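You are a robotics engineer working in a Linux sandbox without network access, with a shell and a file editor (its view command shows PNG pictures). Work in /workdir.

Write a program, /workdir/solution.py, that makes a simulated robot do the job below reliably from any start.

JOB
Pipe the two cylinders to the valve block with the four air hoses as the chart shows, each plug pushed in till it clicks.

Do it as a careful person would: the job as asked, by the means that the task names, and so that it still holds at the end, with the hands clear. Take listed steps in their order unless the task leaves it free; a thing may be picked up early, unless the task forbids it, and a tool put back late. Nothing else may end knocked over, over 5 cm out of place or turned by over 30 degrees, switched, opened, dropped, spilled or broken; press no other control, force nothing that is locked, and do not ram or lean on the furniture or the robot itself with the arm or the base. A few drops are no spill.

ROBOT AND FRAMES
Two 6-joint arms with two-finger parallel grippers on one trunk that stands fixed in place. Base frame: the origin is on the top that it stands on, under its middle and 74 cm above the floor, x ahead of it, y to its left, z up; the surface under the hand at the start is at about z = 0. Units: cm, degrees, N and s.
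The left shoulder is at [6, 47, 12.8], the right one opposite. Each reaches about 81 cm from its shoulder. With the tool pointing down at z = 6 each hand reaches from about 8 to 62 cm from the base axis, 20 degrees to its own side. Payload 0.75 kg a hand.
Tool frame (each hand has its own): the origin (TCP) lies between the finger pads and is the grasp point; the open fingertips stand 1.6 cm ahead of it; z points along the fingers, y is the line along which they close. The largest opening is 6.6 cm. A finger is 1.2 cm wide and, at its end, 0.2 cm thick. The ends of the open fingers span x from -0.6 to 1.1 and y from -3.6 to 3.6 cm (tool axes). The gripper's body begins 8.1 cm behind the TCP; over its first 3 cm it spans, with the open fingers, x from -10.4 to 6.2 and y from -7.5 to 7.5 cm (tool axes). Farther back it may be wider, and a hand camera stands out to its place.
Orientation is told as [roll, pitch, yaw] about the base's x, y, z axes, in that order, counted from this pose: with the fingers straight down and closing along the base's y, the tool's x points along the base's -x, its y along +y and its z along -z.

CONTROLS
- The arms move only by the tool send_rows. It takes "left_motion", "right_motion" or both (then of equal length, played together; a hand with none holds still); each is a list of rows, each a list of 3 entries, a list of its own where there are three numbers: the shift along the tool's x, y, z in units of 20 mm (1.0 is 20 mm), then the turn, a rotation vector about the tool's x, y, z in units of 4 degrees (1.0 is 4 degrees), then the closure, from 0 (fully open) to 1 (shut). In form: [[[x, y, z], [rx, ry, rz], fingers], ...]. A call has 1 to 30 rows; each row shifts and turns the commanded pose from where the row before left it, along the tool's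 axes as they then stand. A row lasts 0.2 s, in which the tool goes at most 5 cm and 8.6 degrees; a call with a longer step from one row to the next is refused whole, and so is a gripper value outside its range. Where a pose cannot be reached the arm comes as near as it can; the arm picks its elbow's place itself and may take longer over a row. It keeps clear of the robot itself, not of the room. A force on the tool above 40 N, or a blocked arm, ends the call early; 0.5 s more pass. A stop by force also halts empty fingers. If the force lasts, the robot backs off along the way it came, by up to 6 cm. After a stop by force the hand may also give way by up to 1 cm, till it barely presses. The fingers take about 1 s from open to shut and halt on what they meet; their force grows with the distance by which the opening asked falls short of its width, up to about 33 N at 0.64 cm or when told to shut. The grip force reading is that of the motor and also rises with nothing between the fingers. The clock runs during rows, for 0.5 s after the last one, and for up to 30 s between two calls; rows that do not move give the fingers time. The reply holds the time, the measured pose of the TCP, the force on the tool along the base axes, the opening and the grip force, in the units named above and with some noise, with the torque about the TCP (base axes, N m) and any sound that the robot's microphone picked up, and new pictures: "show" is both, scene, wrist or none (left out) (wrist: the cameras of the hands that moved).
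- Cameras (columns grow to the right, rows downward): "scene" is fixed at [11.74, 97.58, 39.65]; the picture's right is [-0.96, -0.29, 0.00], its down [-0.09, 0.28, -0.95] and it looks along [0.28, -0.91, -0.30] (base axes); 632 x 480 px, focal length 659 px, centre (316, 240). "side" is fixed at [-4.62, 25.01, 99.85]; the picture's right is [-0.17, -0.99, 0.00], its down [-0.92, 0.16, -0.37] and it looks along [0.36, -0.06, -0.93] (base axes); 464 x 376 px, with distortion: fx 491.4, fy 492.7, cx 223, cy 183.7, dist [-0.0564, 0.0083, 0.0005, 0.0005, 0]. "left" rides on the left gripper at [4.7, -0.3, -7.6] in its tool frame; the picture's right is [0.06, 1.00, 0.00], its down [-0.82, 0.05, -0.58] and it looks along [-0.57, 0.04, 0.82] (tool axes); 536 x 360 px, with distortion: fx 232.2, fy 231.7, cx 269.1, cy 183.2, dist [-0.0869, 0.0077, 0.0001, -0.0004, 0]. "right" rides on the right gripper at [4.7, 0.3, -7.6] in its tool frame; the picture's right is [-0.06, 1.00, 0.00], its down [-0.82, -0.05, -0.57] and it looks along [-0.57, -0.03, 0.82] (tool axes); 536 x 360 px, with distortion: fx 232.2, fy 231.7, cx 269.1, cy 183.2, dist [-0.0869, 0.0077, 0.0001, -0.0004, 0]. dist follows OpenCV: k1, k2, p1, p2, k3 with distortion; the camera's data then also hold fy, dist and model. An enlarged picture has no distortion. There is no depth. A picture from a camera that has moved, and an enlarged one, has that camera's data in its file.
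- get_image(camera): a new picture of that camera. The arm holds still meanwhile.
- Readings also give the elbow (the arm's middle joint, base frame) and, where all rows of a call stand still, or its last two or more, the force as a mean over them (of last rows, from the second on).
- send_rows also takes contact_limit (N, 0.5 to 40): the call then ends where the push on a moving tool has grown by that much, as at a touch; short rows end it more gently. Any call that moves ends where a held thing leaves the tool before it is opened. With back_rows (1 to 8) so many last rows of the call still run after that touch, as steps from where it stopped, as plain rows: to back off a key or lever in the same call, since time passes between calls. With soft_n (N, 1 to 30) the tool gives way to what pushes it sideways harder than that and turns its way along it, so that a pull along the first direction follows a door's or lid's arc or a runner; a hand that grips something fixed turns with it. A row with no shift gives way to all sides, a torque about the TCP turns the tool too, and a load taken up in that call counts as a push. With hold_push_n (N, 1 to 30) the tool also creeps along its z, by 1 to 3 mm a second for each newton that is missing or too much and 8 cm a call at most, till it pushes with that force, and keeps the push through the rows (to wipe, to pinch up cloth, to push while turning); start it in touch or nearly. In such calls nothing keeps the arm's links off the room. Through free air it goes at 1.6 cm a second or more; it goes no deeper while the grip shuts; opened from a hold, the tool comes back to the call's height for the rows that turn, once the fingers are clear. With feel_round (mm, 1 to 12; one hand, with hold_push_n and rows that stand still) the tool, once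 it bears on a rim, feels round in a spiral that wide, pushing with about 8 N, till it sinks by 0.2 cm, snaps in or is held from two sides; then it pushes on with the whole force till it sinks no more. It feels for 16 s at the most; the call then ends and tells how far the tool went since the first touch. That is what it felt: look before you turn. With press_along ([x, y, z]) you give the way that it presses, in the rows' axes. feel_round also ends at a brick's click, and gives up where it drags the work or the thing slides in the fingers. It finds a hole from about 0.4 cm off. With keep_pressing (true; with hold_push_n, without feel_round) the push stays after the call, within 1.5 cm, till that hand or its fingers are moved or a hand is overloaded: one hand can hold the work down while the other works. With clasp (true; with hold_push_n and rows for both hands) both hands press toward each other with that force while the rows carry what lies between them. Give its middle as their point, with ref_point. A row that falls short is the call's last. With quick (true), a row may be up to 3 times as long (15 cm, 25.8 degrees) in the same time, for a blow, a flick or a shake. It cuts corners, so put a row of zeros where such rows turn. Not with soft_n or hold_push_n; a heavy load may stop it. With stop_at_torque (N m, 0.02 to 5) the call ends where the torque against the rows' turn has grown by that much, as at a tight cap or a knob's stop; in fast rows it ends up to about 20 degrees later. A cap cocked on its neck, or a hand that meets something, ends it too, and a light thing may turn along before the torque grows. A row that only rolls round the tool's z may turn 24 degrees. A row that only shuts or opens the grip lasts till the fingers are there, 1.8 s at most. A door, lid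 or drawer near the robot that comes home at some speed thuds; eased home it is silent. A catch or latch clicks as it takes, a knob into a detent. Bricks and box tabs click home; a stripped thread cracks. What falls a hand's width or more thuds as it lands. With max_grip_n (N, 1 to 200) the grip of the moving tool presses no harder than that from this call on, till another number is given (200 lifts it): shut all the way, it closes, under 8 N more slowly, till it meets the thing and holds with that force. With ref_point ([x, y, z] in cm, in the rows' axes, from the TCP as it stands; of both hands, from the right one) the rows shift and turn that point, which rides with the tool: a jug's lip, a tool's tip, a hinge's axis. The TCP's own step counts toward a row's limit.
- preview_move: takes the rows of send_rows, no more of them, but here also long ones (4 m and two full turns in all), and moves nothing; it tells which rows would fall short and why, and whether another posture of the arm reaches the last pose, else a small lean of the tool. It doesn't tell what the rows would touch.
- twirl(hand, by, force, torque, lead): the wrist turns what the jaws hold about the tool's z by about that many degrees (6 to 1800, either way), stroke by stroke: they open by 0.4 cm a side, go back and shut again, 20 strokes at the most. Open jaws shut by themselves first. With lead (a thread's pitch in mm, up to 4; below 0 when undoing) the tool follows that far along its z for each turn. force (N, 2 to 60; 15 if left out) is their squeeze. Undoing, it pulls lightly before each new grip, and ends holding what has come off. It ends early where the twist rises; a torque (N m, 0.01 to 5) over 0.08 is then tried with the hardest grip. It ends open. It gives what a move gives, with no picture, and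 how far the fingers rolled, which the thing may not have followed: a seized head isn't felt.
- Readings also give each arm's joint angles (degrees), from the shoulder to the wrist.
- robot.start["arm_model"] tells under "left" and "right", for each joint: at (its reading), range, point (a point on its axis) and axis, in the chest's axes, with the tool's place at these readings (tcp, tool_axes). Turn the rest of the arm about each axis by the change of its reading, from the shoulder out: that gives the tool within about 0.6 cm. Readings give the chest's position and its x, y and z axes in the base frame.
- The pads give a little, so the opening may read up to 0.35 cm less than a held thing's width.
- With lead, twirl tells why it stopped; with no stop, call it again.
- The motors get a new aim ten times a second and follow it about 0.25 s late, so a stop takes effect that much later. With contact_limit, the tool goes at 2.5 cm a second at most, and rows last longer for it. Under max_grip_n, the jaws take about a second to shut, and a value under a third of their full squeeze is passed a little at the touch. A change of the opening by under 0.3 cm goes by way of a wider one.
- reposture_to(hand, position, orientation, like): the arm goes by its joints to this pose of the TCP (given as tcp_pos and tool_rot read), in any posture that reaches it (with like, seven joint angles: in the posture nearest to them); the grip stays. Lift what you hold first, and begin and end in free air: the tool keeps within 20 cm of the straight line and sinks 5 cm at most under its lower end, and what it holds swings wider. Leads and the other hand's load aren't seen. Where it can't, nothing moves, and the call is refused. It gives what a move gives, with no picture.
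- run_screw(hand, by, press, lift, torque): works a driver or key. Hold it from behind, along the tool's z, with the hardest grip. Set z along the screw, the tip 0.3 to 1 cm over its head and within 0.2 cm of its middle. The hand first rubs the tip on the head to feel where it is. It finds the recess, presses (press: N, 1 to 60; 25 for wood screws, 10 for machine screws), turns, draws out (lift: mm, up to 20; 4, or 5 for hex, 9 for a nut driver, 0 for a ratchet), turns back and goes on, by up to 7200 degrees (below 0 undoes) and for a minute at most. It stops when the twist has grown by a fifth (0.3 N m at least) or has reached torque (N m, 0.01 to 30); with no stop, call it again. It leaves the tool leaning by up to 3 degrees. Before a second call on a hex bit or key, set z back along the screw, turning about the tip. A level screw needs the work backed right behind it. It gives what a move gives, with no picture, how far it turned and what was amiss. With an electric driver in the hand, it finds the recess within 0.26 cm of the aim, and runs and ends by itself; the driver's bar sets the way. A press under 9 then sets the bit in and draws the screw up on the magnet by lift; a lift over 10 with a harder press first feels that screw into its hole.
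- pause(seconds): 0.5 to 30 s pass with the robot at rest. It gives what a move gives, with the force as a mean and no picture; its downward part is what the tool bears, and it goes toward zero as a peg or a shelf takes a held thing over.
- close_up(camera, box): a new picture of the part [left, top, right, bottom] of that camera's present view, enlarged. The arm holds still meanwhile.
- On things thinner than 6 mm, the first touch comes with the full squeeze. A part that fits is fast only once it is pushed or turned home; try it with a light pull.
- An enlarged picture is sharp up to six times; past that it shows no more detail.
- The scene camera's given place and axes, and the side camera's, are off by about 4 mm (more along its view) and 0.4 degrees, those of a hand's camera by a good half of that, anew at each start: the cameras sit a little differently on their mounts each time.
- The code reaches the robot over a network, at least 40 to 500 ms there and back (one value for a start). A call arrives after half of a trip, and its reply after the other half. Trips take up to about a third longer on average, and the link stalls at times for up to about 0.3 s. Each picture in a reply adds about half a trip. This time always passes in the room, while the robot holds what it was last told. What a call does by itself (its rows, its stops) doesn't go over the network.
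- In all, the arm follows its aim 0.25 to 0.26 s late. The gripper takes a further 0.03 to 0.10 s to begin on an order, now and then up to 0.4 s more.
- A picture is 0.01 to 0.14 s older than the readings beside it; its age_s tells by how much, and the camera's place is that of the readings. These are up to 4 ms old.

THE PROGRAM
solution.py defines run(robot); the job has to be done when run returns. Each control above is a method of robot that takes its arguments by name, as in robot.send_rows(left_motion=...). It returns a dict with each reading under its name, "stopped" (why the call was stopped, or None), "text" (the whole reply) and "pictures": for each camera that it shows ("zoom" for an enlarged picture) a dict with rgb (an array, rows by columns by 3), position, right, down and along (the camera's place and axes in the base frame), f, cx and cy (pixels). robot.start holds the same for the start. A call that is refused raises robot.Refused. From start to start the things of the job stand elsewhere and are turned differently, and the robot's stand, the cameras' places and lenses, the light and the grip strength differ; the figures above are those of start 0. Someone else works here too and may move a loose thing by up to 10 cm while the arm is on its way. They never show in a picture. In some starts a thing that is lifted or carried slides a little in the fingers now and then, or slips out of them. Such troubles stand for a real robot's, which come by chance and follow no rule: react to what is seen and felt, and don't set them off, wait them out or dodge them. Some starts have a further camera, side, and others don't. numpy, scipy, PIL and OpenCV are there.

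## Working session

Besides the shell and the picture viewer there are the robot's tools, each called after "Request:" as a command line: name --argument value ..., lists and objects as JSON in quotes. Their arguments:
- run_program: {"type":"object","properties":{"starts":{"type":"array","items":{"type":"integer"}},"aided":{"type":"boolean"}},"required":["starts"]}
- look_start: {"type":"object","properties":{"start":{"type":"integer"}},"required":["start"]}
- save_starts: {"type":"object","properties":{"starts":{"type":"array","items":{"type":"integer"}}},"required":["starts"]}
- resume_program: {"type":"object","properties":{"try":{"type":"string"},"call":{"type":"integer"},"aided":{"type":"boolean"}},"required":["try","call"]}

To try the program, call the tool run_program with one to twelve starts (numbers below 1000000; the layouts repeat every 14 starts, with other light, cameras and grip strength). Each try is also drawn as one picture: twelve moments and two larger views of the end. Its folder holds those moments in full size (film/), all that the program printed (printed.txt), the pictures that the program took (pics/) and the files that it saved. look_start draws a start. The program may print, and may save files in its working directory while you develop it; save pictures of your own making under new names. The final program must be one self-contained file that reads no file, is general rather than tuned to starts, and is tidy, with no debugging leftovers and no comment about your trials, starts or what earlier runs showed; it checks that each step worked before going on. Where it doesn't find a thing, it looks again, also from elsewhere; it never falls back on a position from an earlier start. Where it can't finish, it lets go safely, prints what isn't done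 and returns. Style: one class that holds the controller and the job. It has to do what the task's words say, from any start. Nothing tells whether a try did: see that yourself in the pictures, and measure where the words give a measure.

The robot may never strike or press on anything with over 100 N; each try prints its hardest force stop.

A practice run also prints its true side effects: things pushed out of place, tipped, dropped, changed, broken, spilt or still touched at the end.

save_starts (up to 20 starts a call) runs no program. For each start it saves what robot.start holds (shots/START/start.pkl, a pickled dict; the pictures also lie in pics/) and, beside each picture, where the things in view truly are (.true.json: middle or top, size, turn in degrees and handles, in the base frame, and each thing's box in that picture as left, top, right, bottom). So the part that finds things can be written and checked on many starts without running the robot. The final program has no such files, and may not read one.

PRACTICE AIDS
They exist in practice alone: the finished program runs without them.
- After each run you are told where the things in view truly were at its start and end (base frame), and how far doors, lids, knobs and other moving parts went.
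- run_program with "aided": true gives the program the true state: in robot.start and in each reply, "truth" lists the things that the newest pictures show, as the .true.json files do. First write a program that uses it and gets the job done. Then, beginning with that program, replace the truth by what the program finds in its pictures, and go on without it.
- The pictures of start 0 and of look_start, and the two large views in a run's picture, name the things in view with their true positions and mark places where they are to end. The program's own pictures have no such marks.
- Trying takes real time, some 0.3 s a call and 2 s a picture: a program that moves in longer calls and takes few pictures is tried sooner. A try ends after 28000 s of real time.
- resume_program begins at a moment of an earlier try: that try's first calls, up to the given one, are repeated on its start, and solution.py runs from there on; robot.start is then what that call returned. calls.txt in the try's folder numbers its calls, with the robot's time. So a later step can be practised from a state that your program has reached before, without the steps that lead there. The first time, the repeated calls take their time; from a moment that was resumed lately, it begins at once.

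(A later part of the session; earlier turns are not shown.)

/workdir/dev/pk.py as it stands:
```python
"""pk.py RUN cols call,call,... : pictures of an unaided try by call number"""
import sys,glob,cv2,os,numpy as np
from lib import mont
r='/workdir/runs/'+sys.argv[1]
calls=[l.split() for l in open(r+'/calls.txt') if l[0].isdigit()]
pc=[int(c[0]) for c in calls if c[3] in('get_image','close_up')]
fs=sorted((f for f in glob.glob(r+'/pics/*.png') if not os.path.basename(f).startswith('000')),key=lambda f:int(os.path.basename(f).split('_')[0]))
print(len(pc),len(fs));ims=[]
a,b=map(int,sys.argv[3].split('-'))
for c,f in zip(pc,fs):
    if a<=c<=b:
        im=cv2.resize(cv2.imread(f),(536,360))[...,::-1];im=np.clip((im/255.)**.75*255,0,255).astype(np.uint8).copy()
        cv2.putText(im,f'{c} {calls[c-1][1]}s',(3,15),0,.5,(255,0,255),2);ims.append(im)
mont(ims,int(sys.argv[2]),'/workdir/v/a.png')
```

View /workdir/v/a.png

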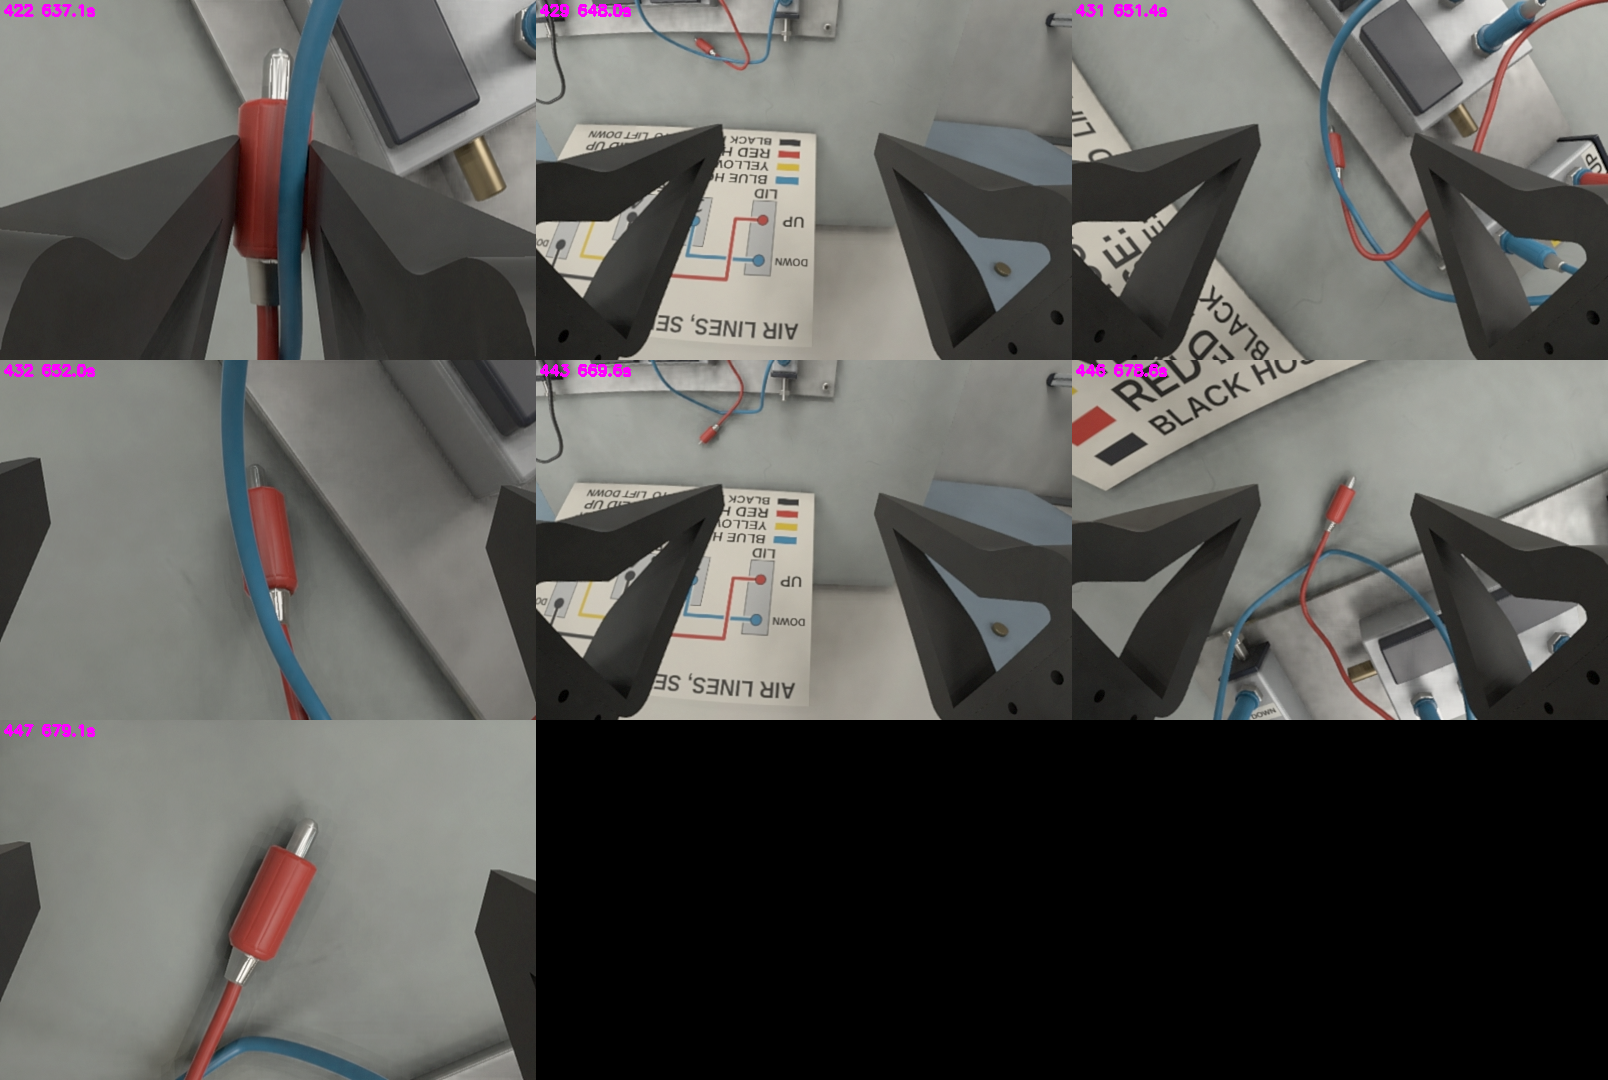

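```bash
cd /workdir/dev; python - <<'E'
import cv2,glob,numpy as np
for run,boxes in (('059_start139',[(.17,.1,.27,.16),(.36,.03,.46,.1),(.3,.33,.4,.39),(.41,.28,.5,.34)]),('059_start142',[(.7,.42,.78,.55),(.6,.68,.68,.8)])):
  f=sorted(glob.glob(f'/workdir/runs/{run}/film/*.png'));a=cv2.imread(f[0],0);H,W=a.shape;print(run,a.shape)
  for g in f[1:]:
    b=cv2.imread(g,0);o=[]
    for x0,y0,x1,y1 in boxes:
        x0,x1,y0,y1=int(x0*W),int(x1*W),int(y0*H),int(y1*H)
        r=cv2.matchTemplate(b,a[y0:y1,x0:x1],cv2.TM_CCOEFF_NORMED);_,m,_,p=cv2.minMaxLoc(r);o.append((p[0]-x0,p[1]-y0,round(m,2)))
    print(g[-11:],o)
E
```

```text
059_start139 (400, 640)
/01_27s.png [(0, 0, 0.9), (0, 0, 0.89), (0, 0, 0.8), (0, 0, 0.84)]
/02_53s.png [(0, 0, 0.88), (0, 0, 0.89), (0, 0, 0.8), (0, 0, 0.84)]
/03_79s.png [(0, 0, 0.9), (0, 0, 0.89), (0, 0, 0.8), (0, 0, 0.84)]
04_104s.png [(0, 0, 0.89), (0, 0, 0.89), (74, -18, 0.5), (0, 0, 0.84)]
05_130s.png [(0, 0, 0.9), (0, 0, 0.89), (0, 0, 0.8), (0, 0, 0.84)]
06_168s.png [(0, 0, 0.88), (0, 0, 0.89), (0, 0, 0.8), (0, 0, 0.84)]
07_211s.png [(0, 0, 0.88), (0, 0, 0.89), (0, 0, 0.8), (0, 0, 0.84)]
08_266s.png [(0, 0, 0.88), (0, 0, 0.89), (0, 0, 0.8), (0, 0, 0.84)]
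09_330s.png [(0, 0, 0.88), (0, 0, 0.89), (0, 0, 0.8), (0, 0, 0.84)]
10_414s.png [(0, 0, 0.89), (0, 0, 0.89), (0, 0, 0.8), (0, 0, 0.84)]
11_499s.png [(5, -6, 0.91), (5, -3, 0.85), (3, -4, 0.83), (3, -3, 0.82)]
059_start142 (400, 640)
/01_22s.png [(0, 0, 0.94), (0, 0, 0.94)]
/02_47s.png [(0, 0, 0.94), (0, 0, 0.94)]
/03_66s.png [(0, 0, 0.94), (0, 0, 0.94)]
/04_93s.png [(0, 0, 0.95), (0, 0, 0.94)]
05_119s.png [(0, 0, 0.94), (0, 0, 0.94)]
06_154s.png [(0, 0, 0.94), (0, 0, 0.94)]
07_198s.png [(0, 0, 0.95), (0, 0, 0.94)]
08_260s.png [(0, 0, 0.93), (0, 0, 0.94)]
09_310s.png [(0, 0, 0.95), (0, 0, 0.94)]
10_388s.png [(0, 0, 0.94), (0, 0, 0.94)]
11_464s.png [(0, 0, 1.0), (0, 0, 1.0)]
```

```bash
cd /workdir/dev; awk '$2>385 && $2<470' ../runs/059_start139/calls.txt | tr '\n' ';'; a=$(awk '$2>385{print $1;exit}' ../runs/059_start139/calls.txt); b=$(awk '$2>452{print $1;exit}' ../runs/059_start139/calls.txt); python pk.py 059_start139 3 $a-$b; sed -n '/def room/,/def creep/p' p3_arm.py; grep -n -A6 "^HAND_BOXES" p1_geo.py
```

```text
301 387.9 s send_rows;302 388.7 s send_rows;303 388.8 s close_up;304 390.5 s send_rows;305 390.6 s close_up;306 391.7 s send_rows;307 391.8 s close_up;308 392.9 s send_rows;309 393.7 s send_rows;310 394.4 s send_rows;311 395.2 s send_rows;312 396.1 s send_rows;313 396.9 s send_rows;314 397.6 s send_rows;315 398.5 s send_rows;316 400.4 s send_rows;317 401.7 s send_rows;318 402.9 s send_rows;319 408.2 s send_rows;320 408.3 s get_image;321 414.4 s send_rows;322 414.5 s get_image;323 414.7 s close_up;324 416.9 s send_rows;325 419.3 s send_rows;326 421.7 s send_rows;327 421.8 s close_up;328 422.9 s send_rows;329 423.7 s send_rows;330 424.5 s send_rows;331 425.3 s send_rows;332 426.1 s send_rows;333 427.1 s send_rows;334 428.2 s send_rows;335 432.6 s send_rows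;336 433.4 s send_rows;337 434.2 s send_rows;338 435.0 s send_rows;339 435.8 s send_rows;340 436.8 s send_rows;341 437.8 s send_rows;342 443.2 s send_rows;343 443.2 s get_image;344 447.3 s send_rows;345 447.4 s get_image;346 447.6 s close_up;347 449.2 s send_rows;348 450.8 s send_rows;349 450.9 s close_up;350 452.0 s send_rows;351 452.8 s send_rows;352 453.6 s send_rows;353 454.3 s send_rows;354 455.1 s send_rows;355 456.1 s send_rows;356 457.3 s send_rows;357 457.4 s close_up;358 464.0 s send_rows;359 464.1 s close_up;360 465.8 s send_rows;361 465.9 s close_up;362 467.0 s send_rows;363 467.1 s close_up;364 468.2 s send_rows;365 469.0 s send_rows;366 469.8 s send_rows;104 104
    def room(self, place, axes, opening):
        body = place + self.body @ axes.T
        fingers = place + finger_points(opening).reshape(-1, 3) @ axes.T
        return min(self.clearance(body).min(), body[:, 2].min()), self.clearance(fingers, 0.5).min()

    # Looking and calibrating

    def look(self, at=None, times=1.0):
        """A view of the hand's camera, enlarged round a place where one is given."""
        if at is None:
            picture = self.call('get_image', camera=self.side)['pictures'][self.side]
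        else:
            whole = self.placed(self.view_of(self.robot.start['pictures'][self.side]), self.joints() - self.offsets)
            size = np.array(whole.rgb.shape[1::-1])
            half = size / times / 2
            middle = np.clip(project(whole, at), half, size - half)
            box = [int(edge) for edge in (*(middle - half), *(middle + half))]
            picture = self.call('close_up', camera=self.side, box=box)['pictures']['zoom']
        return self.view_of(picture)

    def view_of(self, picture):
        place, axes = camera_pose(picture)
        axes = axes @ self.told_mount[1].T
        view = SimpleNamespace(rgb=picture['rgb'] * self.gains, bend=picture.get('dist', (0, 0)),
                               focal=np.array([picture['f'], picture.get('fy', picture['f'])]),
                               middle=np.array([picture['cx'], picture['cy']]))
        return self.placed(view, self.inverse(place - axes @ self.told_mount[0], axes))

    def placed(self, view, read):
        place, axes = self.forward(read + self.offsets)
        return SimpleNamespace(**{**vars(view), 'read': read, 'tool': (place, axes),
                                  'place': place + axes @ self.mount[0], 'axes': axes @ self.mount[1]})

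    def in_hand(self, view):
        return SimpleNamespace(**{**vars(view), 'place': self.mount[0], 'axes': self.mount[1]})

    def adopt(self, x):
        """Takes a calibration: five joint offsets, the camera's shift and turn, the plate's place and yaw."""
        self.calibration = x
        self.offsets = np.r_[0, x[:5]]
        self.mount = self.told_mount[0] + x[5:8], turn(x[8:11]) @ self.told_mount[1]
        self.origin, self.plate_axes = np.r_[x[11:13], 0], spin(2, x[13])

    def calibrate(self):
        """Fits the calibration to all sightings and returns their typical miss in pixels."""
        spread = np.r_[0.7, 0.7, 4, 4, 4, [0.25] * 3, [0.3] * 3, 1e3, 1e3, 1e3]

        def misses(x):
            self.adopt(x)
            parts = [project(self.placed(view, view.read), np.array([self.port(name) for name in names])) - pixels
                     for view, names, pixels in self.sightings]
            if self.fingertips is not None:
                parts.append((project(self.in_hand(self.sightings[0][0]), FINGERTIPS) - self.fingertips) / 2)
            return np.concatenate(parts).ravel()

        fit = least_squares(lambda x: np.r_[misses(x) / 0.4, x / spread], self.calibration, loss='soft_l1', f_scale=2)
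        return np.percentile(abs(misses(fit.x)), 75)

    def sight_ports(self, view):
        """Names the rings in a view and calibrates with them."""
        first = not self.sightings
        pixels = find_rings(view)
        seen = on_plane(view, pixels, UP * PORT_TOP)
        most_turn, most_shift = (60, 30) if first else (15, 6)
        pairs = match_pattern(seen, np.array([self.port(name) for name in PORTS]), most_turn, most_shift, 0.5)
        if len(pairs) < (6 if first else 5):
            return False
        self.sightings.append((view, [list(PORTS)[k] for k, _ in pairs], pixels[[n for _, n in pairs]]))
        self.calibrate()
        self.note('ports', len(pairs), self.calibration)
        return True

    def find_plate(self, poses):
        """Looks for the ports from these poses, then calibrates the arm on them from further ones."""
        self.closure, self.sightings, self.fingertips = 0.0, [], None
        self.adopt(np.r_[np.zeros(11), self.calibration[11:]])
        for pose in poses:
            self.travel(pose)
            view = self.look()
            gains = grey_gains(view.rgb)
            self.gains, view.rgb = self.gains * gains, view.rgb * gains
            if self.sight_ports(view):
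                break
        else:
            raise RuntimeError('the plate was not found')
        brightest = view.rgb.max(-1)
        for pose in self.reachable(CALIBRATION_POSES[self.side]):
            self.travel(pose, step=3.5)
            view = self.look()
            self.sight_ports(view)
            brightest = np.maximum(brightest, view.rgb.max(-1))
        self.fingertips = find_fingertips(brightest, project(self.in_hand(view), FINGERTIPS))
        miss = self.calibrate()
        self.note('calibrated', len(self.sightings), round(miss, 2), self.calibration)
        if len(self.sightings) < 3 or miss > 1.5:
            self.sightings = []
            raise RuntimeError(f'the {self.side} arm could not be calibrated on the ports')
61:HAND_BOXES = (((-2.2, 2.4), (-7.5, 7.5), (-10.8, -8.1), (3, 9, 2)), ((4, 6.2), (-1.2, 1.2), (-9.6, -7.5), (2, 2, 2)),
62-              ((-10.4, -4), (-2.3, 2.3), (-12.5, -8.6), (4, 3, 2)), ((-2.7, 2.7), (-3, 3), (-21, -13), (2, 2, 3)))
63-
64-HELD_ALONG = np.array([np.sin(np.radians(GRIP_ANGLE)), 0, np.cos(np.radians(GRIP_ANGLE))])
65-HELD_CENTRE = UP * GRIP_AHEAD + HELD_ALONG * 0.15
66-TRAVEL_HEIGHT = 21
67-ATTEMPTS, CHOOSY_ATTEMPTS = 14, 8
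```

View /workdir/v/a.png

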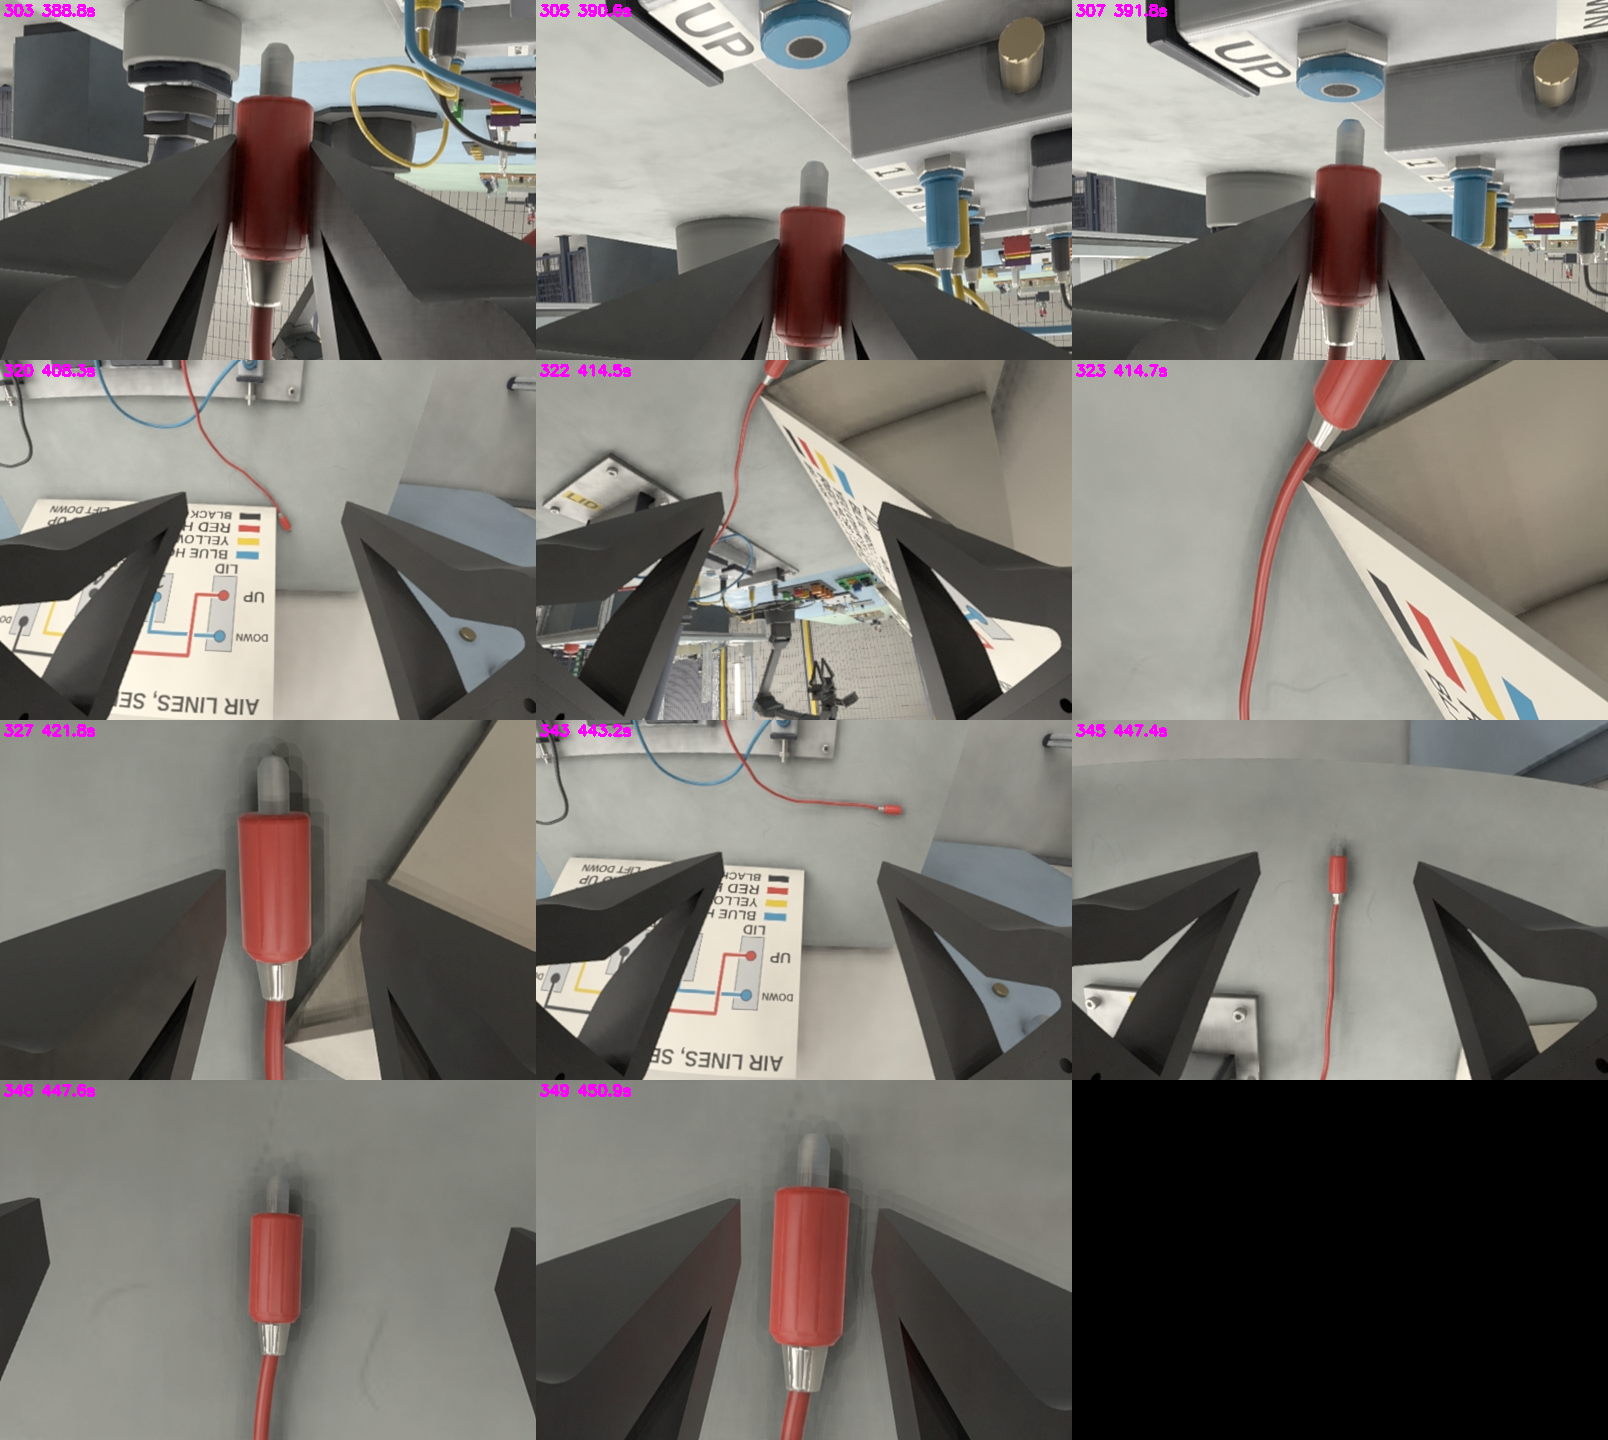

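```bash
cd /workdir/dev; sed -n 130,278p p3_arm.py
```

```text
        return reply

    def follow(self, postures, **options):
        """Runs through postures. A joint that turns back is first led across the play of its friction.
        The lag is how far each joint's command lies ahead of the joint."""
        last = self.joints()
        play = before = np.clip(self.lag, -JOINT_PLAY, JOINT_PLAY)
        aims = []
        for q in postures:
            play = np.where(abs(q - last) > 0.03, np.sign(q - last) * JOINT_PLAY, play)
            aims.append(self.forward(q - self.offsets + play - before))
            last = q
        reply = self.send(aims, **options)
        self.lag = self.lag + play - before + last - self.joints() if len(aims) == 1 else play
        return reply

    def lead(self, lag):
        """Sets how far each joint's command lies ahead of the joint."""
        q = self.joints()
        lag = np.minimum(lag, JOINT_HIGH - 0.3 + self.offsets - q)
        self.send([self.forward(q - self.offsets + lag - self.lag)])
        self.lag = q + lag - self.joints()

    def bend(self, q, point, push):
        """By how much each of the soft joints gives when a point of the tool bears down with a force."""
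        heights = [(place + axes @ point)[2] for place, axes in map(self.forward, [q, *(q + np.eye(6) / 10)])]
        return push * (heights[0] - np.array(heights[1:])) / np.radians(10) / JOINT_STIFFNESS

    def relax(self):
        self.lead(np.zeros(6))

    def line(self, place, axes=None, step=3.0, **options):
        start = self.pose()
        end = place, start[1] if axes is None else axes
        postures = [self.inverse(*pose) for pose in poses_between(start, end, step)]
        if min(q[4] for q in postures) < 10:
            raise RuntimeError('the wrist would come too straight on the way')
        return self.follow(postures, **options)

    def shift(self, by, **options):
        return self.line(self.pose()[0] + by, **options)

    def grip(self, opening):
        self.closure = 1 - opening / FULL_OPENING
        return self.follow([self.joints()])

    def where(self, point):
        place, axes = self.pose()
        return place + axes @ point

    def nudge(self, point, by):
        """A small move of a point of the tool. The wrist, whose joints stick and slip, is left as it is."""
        q = self.joints()
        change = self.carry_wrist(q, self.where(point) + by, point) - q
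        return self.follow([q + change * (abs(change) > JOINT_SLIGHT)])

    def dip(self, point):
        """How a point of the tool moves, and the shoulder turns, for 1 cm that the shoulder alone lowers it."""
        change = np.eye(6)[1] / 10
        place, axes = self.forward(self.joints() + change)
        way = place + axes @ point - self.where(point)
        return way / -way[2], change / -way[2]

    def creep(self, point, target, height, within=0.06, tries=6):
        """Brings a point of the tool to a height from which the shoulder alone lowers it on to the target."""
        for _ in range(tries):
            way = self.dip(point)[0]
            miss = target - way * height - self.where(point)
            if np.linalg.norm(miss + way * miss[2]) < within and abs(miss[2]) < 0.1 + within:
                break
            self.nudge(point, miss * min(1, 1.5 / np.linalg.norm(miss)))

    def leg(self, start, end, arches):
        """Postures between two others: the wrist's joints turn evenly, the TCP runs straight or in an arch."""
        first, last = self.forward(start)[0], self.forward(end)[0]
        best = None
        for arch in arches:
            postures = [self.carry_wrist(start + (end - start) * t,
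                                         first + (last - first) * t + UP * arch * min(1, 4 * t, 4 - 4 * t))
                        for t in np.linspace(0, 1, 21)[1:]]
            free = min(min(self.room(*self.forward(q), 3)) for q in postures[1:-2])
            if not ((postures - self.offsets > JOINT_LOW) & (postures - self.offsets < JOINT_HIGH)).all():
                free -= 10
            if best is None or free > best[0] + 0.3:
                best = free, postures
            if free > 2:
                break
        if best[0] < 2: self.note('leg', round(best[0], 1), end.round())
        return best[1]

    def travel(self, *goals, arches=(0, 4, 8, 14), step=3.0):
        path = [self.joints()]
        for goal in goals:
            end = self.posture(*goal)
            if end is None:
                raise RuntimeError('a pose on the way is out of reach')
            path += self.leg(path[-1], end, arches)
        postures, last = [], self.forward(path[0])
        for a, b in zip(path, path[1:]):
            for t in np.arange(1, 13) / 12:
                q = a + (b - a) * t
                pose = self.forward(q)
                if np.linalg.norm(pose[0] - last[0]) > step or np.linalg.norm(turn_between(last[1], pose[1])) > 6:
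                    postures.append(q)
                    last = pose
        return self.follow(postures + [path[-1]])

    # Room to move

    def on_plate(self, x, y, z=0.0):
        return self.origin + self.plate_axes @ [x, y, z]

    def plate_spot(self, points):
        return (points - self.origin) @ self.plate_axes

    def over_plate(self, x, y, z, yaw, tilt, roll=0):
        return self.on_plate(x, y, z), self.plate_axes @ tool_axes(yaw, tilt, roll)

    def reachable(self, spots):
        return (self.over_plate(*spot) for spot in spots if self.posture(*self.over_plate(*spot)) is not None)

    def port(self, name):
        return self.on_plate(*PORTS[name], PORT_TOP)

    def board(self):
        """The middle of the chart's lower edge, and its axes: backward, to the left and up the board."""
        return self.on_plate(*self.chart[:2]), self.plate_axes @ spin(2, self.chart[2]) @ spin(1, CHART_LEAN)

    def clearance(self, points, graze=0.0):
        """Each point's distance from the fittings, the wall, the robot itself, and the chart, which may be grazed."""
        local = self.plate_spot(points)
        boxes = np.vstack([FITTINGS] + [[x - 0.7, x + 0.7, y - 0.7, y + 0.7, PORT_TOP, 9]
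                                        for x, y in (PORTS[name] for name in self.seated)])
        out = np.maximum(boxes[:, 0::2] - local[:, None], local[:, None] - boxes[:, 1::2])
        fittings = (np.linalg.norm(np.maximum(out, 0), axis=2) + np.minimum(out.max(2), 0)).min(1)
        place, axes = self.board()
        board = (points - place) @ axes
        chart = np.maximum.reduce([-board[:, 0], abs(board[:, 1]) - CHART_HALF_WIDTH, board[:, 2] - CHART_LENGTH])
        post = np.hypot(points[:, 0], points[:, 1]) - 6
        base = np.hypot(*(points - self.shoulder)[:, :2].T) - np.where(points[:, 2] < 10, 11, 7)
        return np.minimum.reduce([fittings, chart + graze, WALL - local[:, 0], post, base])

    def room(self, place, axes, opening):
        body = place + self.body @ axes.T
        fingers = place + finger_points(opening).reshape(-1, 3) @ axes.T
        return min(self.clearance(body).min(), body[:, 2].min()), self.clearance(fingers, 0.5).min()

    # Looking and calibrating
```

```bash
cd /workdir; sed -n 1,130p solution.py; grep -n "#" solution.py | sed -n 1,60p; tail -30 solution.py; grep -n -E "open\(|pickle|import |truth|start [0-9]" solution.py
```

```text
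"""Pipes two cylinders to a valve block with four air hoses, as the chart behind them shows.

The left arm calibrates itself on the ports, reads the chart, frees any hose that is caught under it (the other
hand holds the chart meanwhile), pushes each plug in till it clicks, and at last looks at every port.
"""
from collections import Counter
from contextlib import suppress
from itertools import product
from types import SimpleNamespace

import cv2
import numpy as np
from scipy import ndimage
from scipy.optimize import least_squares, linear_sum_assignment
from scipy.spatial.transform import Rotation

UP = np.array([0.0, 0.0, 1.0])
COLOURS = ('black', 'blue', 'red', 'yellow')

# The plate, in its own frame: the origin lies on the table under the middle of the valve row.
PORTS = {'1': (0, 5.4), '2': (0, 1.8), '3': (0, -1.8), '4': (0, -5.4),
         'LID DOWN': (5.6, 16.5), 'LID UP': (-0.8, 16.5),
         'LIFT DOWN': (5.6, -16.5), 'LIFT UP': (-0.8, -16.5)}
PORT_TOP = 4.6
# From right to left, so that the hand, which comes from the left, keeps out of the finished loops.
ORDER = ('LIFT DOWN', '4', '2', 'LIFT UP', '1', 'LID DOWN', 'LID UP', '3')
FITTINGS = np.array(
    [[-5.3, 9.7, -23, 23, 0, 0.8], [-2.8, 6.3, -7.6, 7.6, 0, 3.8], [3, 6.2, -6.6, 6.6, 0, 5],
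     [2.4, 3.6, -9.8, 9.8, 1.6, 2.8]]
    + [box for y in (-16.5, 16.5) for box in ([-4, 7.6, y - 1.6, y + 1.6, 0, 3.9],
                                              [7.6, 10.2, y - 0.6, y + 0.6, 1.6, 2.8])]
    + [[x - 0.9, x + 0.9, y - 0.9, y + 0.9, 0, PORT_TOP] for x, y in PORTS.values()])

# Turned parts as (place along the axis, radius). A plug's axis runs from its middle to its pin.
BARREL = ((1.235, 0.555), (1.15, 0.632), (-1.16, 0.632), (-1.36, 0.485))
PIN = ((2.21, 0.15), (1.98, 0.27), (1.235, 0.27))
FERRULE = ((-1.36, 0.41), (-2.16, 0.29))
COLLAR = ((0, 0.72), (-0.06, 0.828), (-0.3, 0.828))
MOUTH = ((0, 0.395),)
PLUG_RADIUS, PLUG_HALF, HOSE_RADIUS, HOSE_LENGTH = 0.65, 2.2, 0.3, 42

# The chart: its lower edge ahead of the valve row, its size, and each port's dot as (to the left, up the board).
CHART_EDGE, CHART_HALF_WIDTH, CHART_LENGTH, CHART_LEAN = 25.2, 21.0, 30.5, 31
CHART_DOTS = {'1': (4.55, 16.25), '2': (1.55, 16.25), '3': (-1.55, 16.25), '4': (-4.55, 16.25),
              'LID DOWN': (13.8, 21), 'LID UP': (13.8, 15.5), 'LIFT DOWN': (-13.8, 21), 'LIFT UP': (-13.8, 15.5)}

# The arms.
SHOULDERS = {'left': np.array([6.0, 47.0, 12.8]), 'right': np.array([6.0, -47.0, 12.8])}
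UPPER_ARM, FOREARM, HAND, ELBOW_OFFSET = 30.585, 30.0, 19.97, 11.227
JOINT_LOW = np.array([-175, -104, 2, -175, -105, -175.0])
JOINT_HIGH = np.array([175, 70, 178, 175, 126, 175.0])
JOINT_PLAY = np.array([0.12, 0.5, 0.3, 0, 0, 0])
JOINT_SLIGHT = np.array([0.04, 0.15, 0.07, 0, 0, 0])
JOINT_STIFFNESS = np.array([1.0, 3.5, 3.5, 0.95, 2.8, 1.0])  # N m per degree
MOST_LAG = 7.5  # degrees by which a joint may trail its command
FLANGE = np.array([[0, 0, 1.0], [0, 1, 0], [-1, 0, 0]])
FINGERS_DOWN = np.diag([-1.0, 1.0, -1.0])
FULL_OPENING = 6.6
GRIP_ANGLE = 60
FIRM_ANGLES, OTHER_ANGLES = (GRIP_ANGLE, 65, 55), (75, 90, 105, 120)
GRIP_AHEAD = 1.2
FINGERTIPS = np.array([[0.88, -3.3, 1.6], [0.88, 3.3, 1.6]])
FINGER_SECTIONS = ((1.6, -0.6, 0.9, 0, 0.2), (0.4, -0.8, 1.2, 0, 0.8), (-1, -1.1, 1.5, 0.1, 1.4),
                   (-2.5, -1.4, 1.9, 0.3, 2), (-4, -1.8, 2.3, 0.5, 2.4), (-5.5, -2, 2.6, 0.7, 2.6),
                   (-7, -1.5, 1.5, 0.8, 2.6))
HAND_BOXES = (((-2.2, 2.4), (-7.5, 7.5), (-10.8, -8.1), (3, 9, 2)), ((4, 6.2), (-1.2, 1.2), (-9.6, -7.5), (2, 2, 2)),
              ((-10.4, -4), (-2.3, 2.3), (-12.5, -8.6), (4, 3, 2)), ((-2.7, 2.7), (-3, 3), (-21, -13), (2, 2, 3)))

HELD_ALONG = np.array([np.sin(np.radians(GRIP_ANGLE)), 0, np.cos(np.radians(GRIP_ANGLE))])
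HELD_CENTRE = UP * GRIP_AHEAD + HELD_ALONG * 0.15
TRAVEL_HEIGHT = 21
ATTEMPTS, CHOOSY_ATTEMPTS = 14, 8
# On the plate: what lies right of WORK_EDGE is not part of the job; finished loops hang right of LOOPS_EDGE.
WORK_EDGE, LOOPS_EDGE, WALL = -34, 9, 42
PULL_ANGLE, TOW_HEIGHT = 10, 2.5
# Ways to pinch the chart's side edge: how deep, and at which yaw.
SQUARE_PINCH, PINCHES = (3.5, 0), ((3.5, 7), (3.5, 10), (2.8, 10), (3.5, 13), (2, 13), (2, 16))
CHART_CREEP = 1.5  # how far the board creeps backward in the fingers under load
# Where a hose is let hang, and along which heading from its first port it is then trailed.
TRAILS = {'1': (18.5, 30, 53), '2': (17, 27.5, 55), '3': (17, 27, 55), '4': (17, 27, 56),
          'LID DOWN': (27, 31.5, 35), 'LID UP': (25, 31, 30), 'LIFT DOWN': (15, 27, 64), 'LIFT UP': (15, 27, 56)}

# Poses to look from: the tool's place on the plate, with its yaw, tilt and roll.
PLATE_SPOTS = ((22, 17), (28, 17), (17, 20), (24, 27), (26, 7), (34, 17))
RIGHT_PLATE_POSES = ((0, -13, 27, 10, 5, 15), (3, -10, 24, 10, 0, 35), (-2, -10, 28, 20, 0, 25))
CALIBRATION_POSES = {'left': ((3, 9, 20, 10, -10, 30), (3, -6, 20, 0, 0, 20), (3, 1, 20, 5, -5, -25),
                              (5, 4, 22, -45, -10, -25), (-5, 9, 23, -30, 30, 20), (-12, 10, 29, -40, 30, 25)),
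                     'right': ((1, -15, 27, 0, 5, 10), (9, -16, 27, 0, -10, 45), (1, -12, 25, 5, 10, 40),
                               (3, -11, 21, 15, 0, 45), (2, -14, 25, 50, 5, 30))}
CHART_POSES = ((2, 3, 25, 0, 70), (0, 14, 26, -25, 60), (6, 0, 27, 0, 62), (4, 8, 23, -12, 68))
EDGE_POSES = ((10, -5, 24, -35, 12), (15, 24, 27, 0, 0))
CATCH_POSES = ((6, -2, 0, 0), (9, -2, 0, 8), (9, 2, -35, 15), (12, 5, -40, 25), (14, 8, -40, 35))
CHECK_HEADINGS = (-45, -80, -20, -110, 20, -135)
SURVEY_POSES = ((13, 19, 29, 0, 0), (14, 31, 27, 0, 0), (14, 4, 27, 0, 0), (2, 16, 30, 0, -5), (4, -4, 28, 0, -5),
                (20, 28, 26, 20, 10), (-6, 4, 30, 0, -10), (12, -12, 25, -20, 5))


# Geometry

def unit(v):
    return np.asarray(v, float) / np.linalg.norm(v)


def turn(axis, degrees=1.0):
    return Rotation.from_rotvec(np.asarray(axis, float) * np.radians(degrees)).as_matrix()


def spin(axis, degrees):
    """Rotation about base axis 0, 1 or 2."""
    c, s = np.cos(np.radians(degrees)), np.sin(np.radians(degrees))
    i, j = (axis + 1) % 3, (axis + 2) % 3
    m = np.eye(3)
    m[i, i], m[i, j], m[j, i], m[j, j] = c, -s, s, c
    return m


def turn_between(a, b):
    """Rotation vector in degrees, about the axes of a, that turns a into b."""
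    return Rotation.from_matrix(a.T @ b).as_rotvec(degrees=True)


def angle_between(a, b):
    return np.degrees(np.arccos(np.clip(unit(a) @ unit(b), -1, 1)))


def level(degrees):
    return spin(2, degrees)[:, 0]


def heading_of(v):
20:# The plate, in its own frame: the origin lies on the table under the middle of the valve row.
25:# From right to left, so that the hand, which comes from the left, keeps out of the finished loops.
34:# Turned parts as (place along the axis, radius). A plug's axis runs from its middle to its pin.
42:# The chart: its lower edge ahead of the valve row, its size, and each port's dot as (to the left, up the board).
47:# The arms.
54:JOINT_STIFFNESS = np.array([1.0, 3.5, 3.5, 0.95, 2.8, 1.0])  # N m per degree
55:MOST_LAG = 7.5  # degrees by which a joint may trail its command
73:# On the plate: what lies right of WORK_EDGE is not part of the job; finished loops hang right of LOOPS_EDGE.
76:# Ways to pinch the chart's side edge: how deep, and at which yaw.
78:CHART_CREEP = 1.5  # how far the board creeps backward in the fingers under load
79:# Where a hose is let hang, and along which heading from its first port it is then trailed.
83:# Poses to look from: the tool's place on the plate, with its yaw, tilt and roll.
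98:# Geometry
176:# Pictures. A view holds a white-balanced picture, its lens, and the camera's place and axes.
558:    # Kinematics
596:    # Moving
754:    # Room to move
794:    # Looking and calibrating
885:    # The chart
966:    # Freeing a hose that is caught under the board
1224:    # Taking a plug
1489:    # Plugging in
1623:    # Checking and mending
1679:    # The job
    def free_hoses(self):
        """Returns the colours of the hoses that stay caught."""
        return [colour for colour, side in self.caught_hoses()
                if not self.free_hose(colour, self if side == self.sign else self.other)]

    def run(self):
        wrong = None
        for _ in range(4):
            try:
                if not self.wanted:
                    self.survey()
                wrong = None
                self.connect_all(self.free_hoses())
                wrong = self.check_all()
                if not wrong:
                    break
            except self.troubles as trouble:
                self.report(trouble)
                self.relax()
        for arm in (self.other, self):
            with suppress(*self.troubles):
                arm.rest()
        if wrong is None:
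            wrong = [name for name in PORTS if name not in self.seated]
        if wrong:
            print('Not done: the plugs for', ', '.join(wrong))


def run(robot):
    HoseFitter(robot).run()
6:from collections import Counter
7:from contextlib import suppress
8:from itertools import product
9:from types import SimpleNamespace
11:import cv2
12:import numpy as np
13:from scipy import ndimage
14:from scipy.optimize import least_squares, linear_sum_assignment
15:from scipy.spatial.transform import Rotation
```

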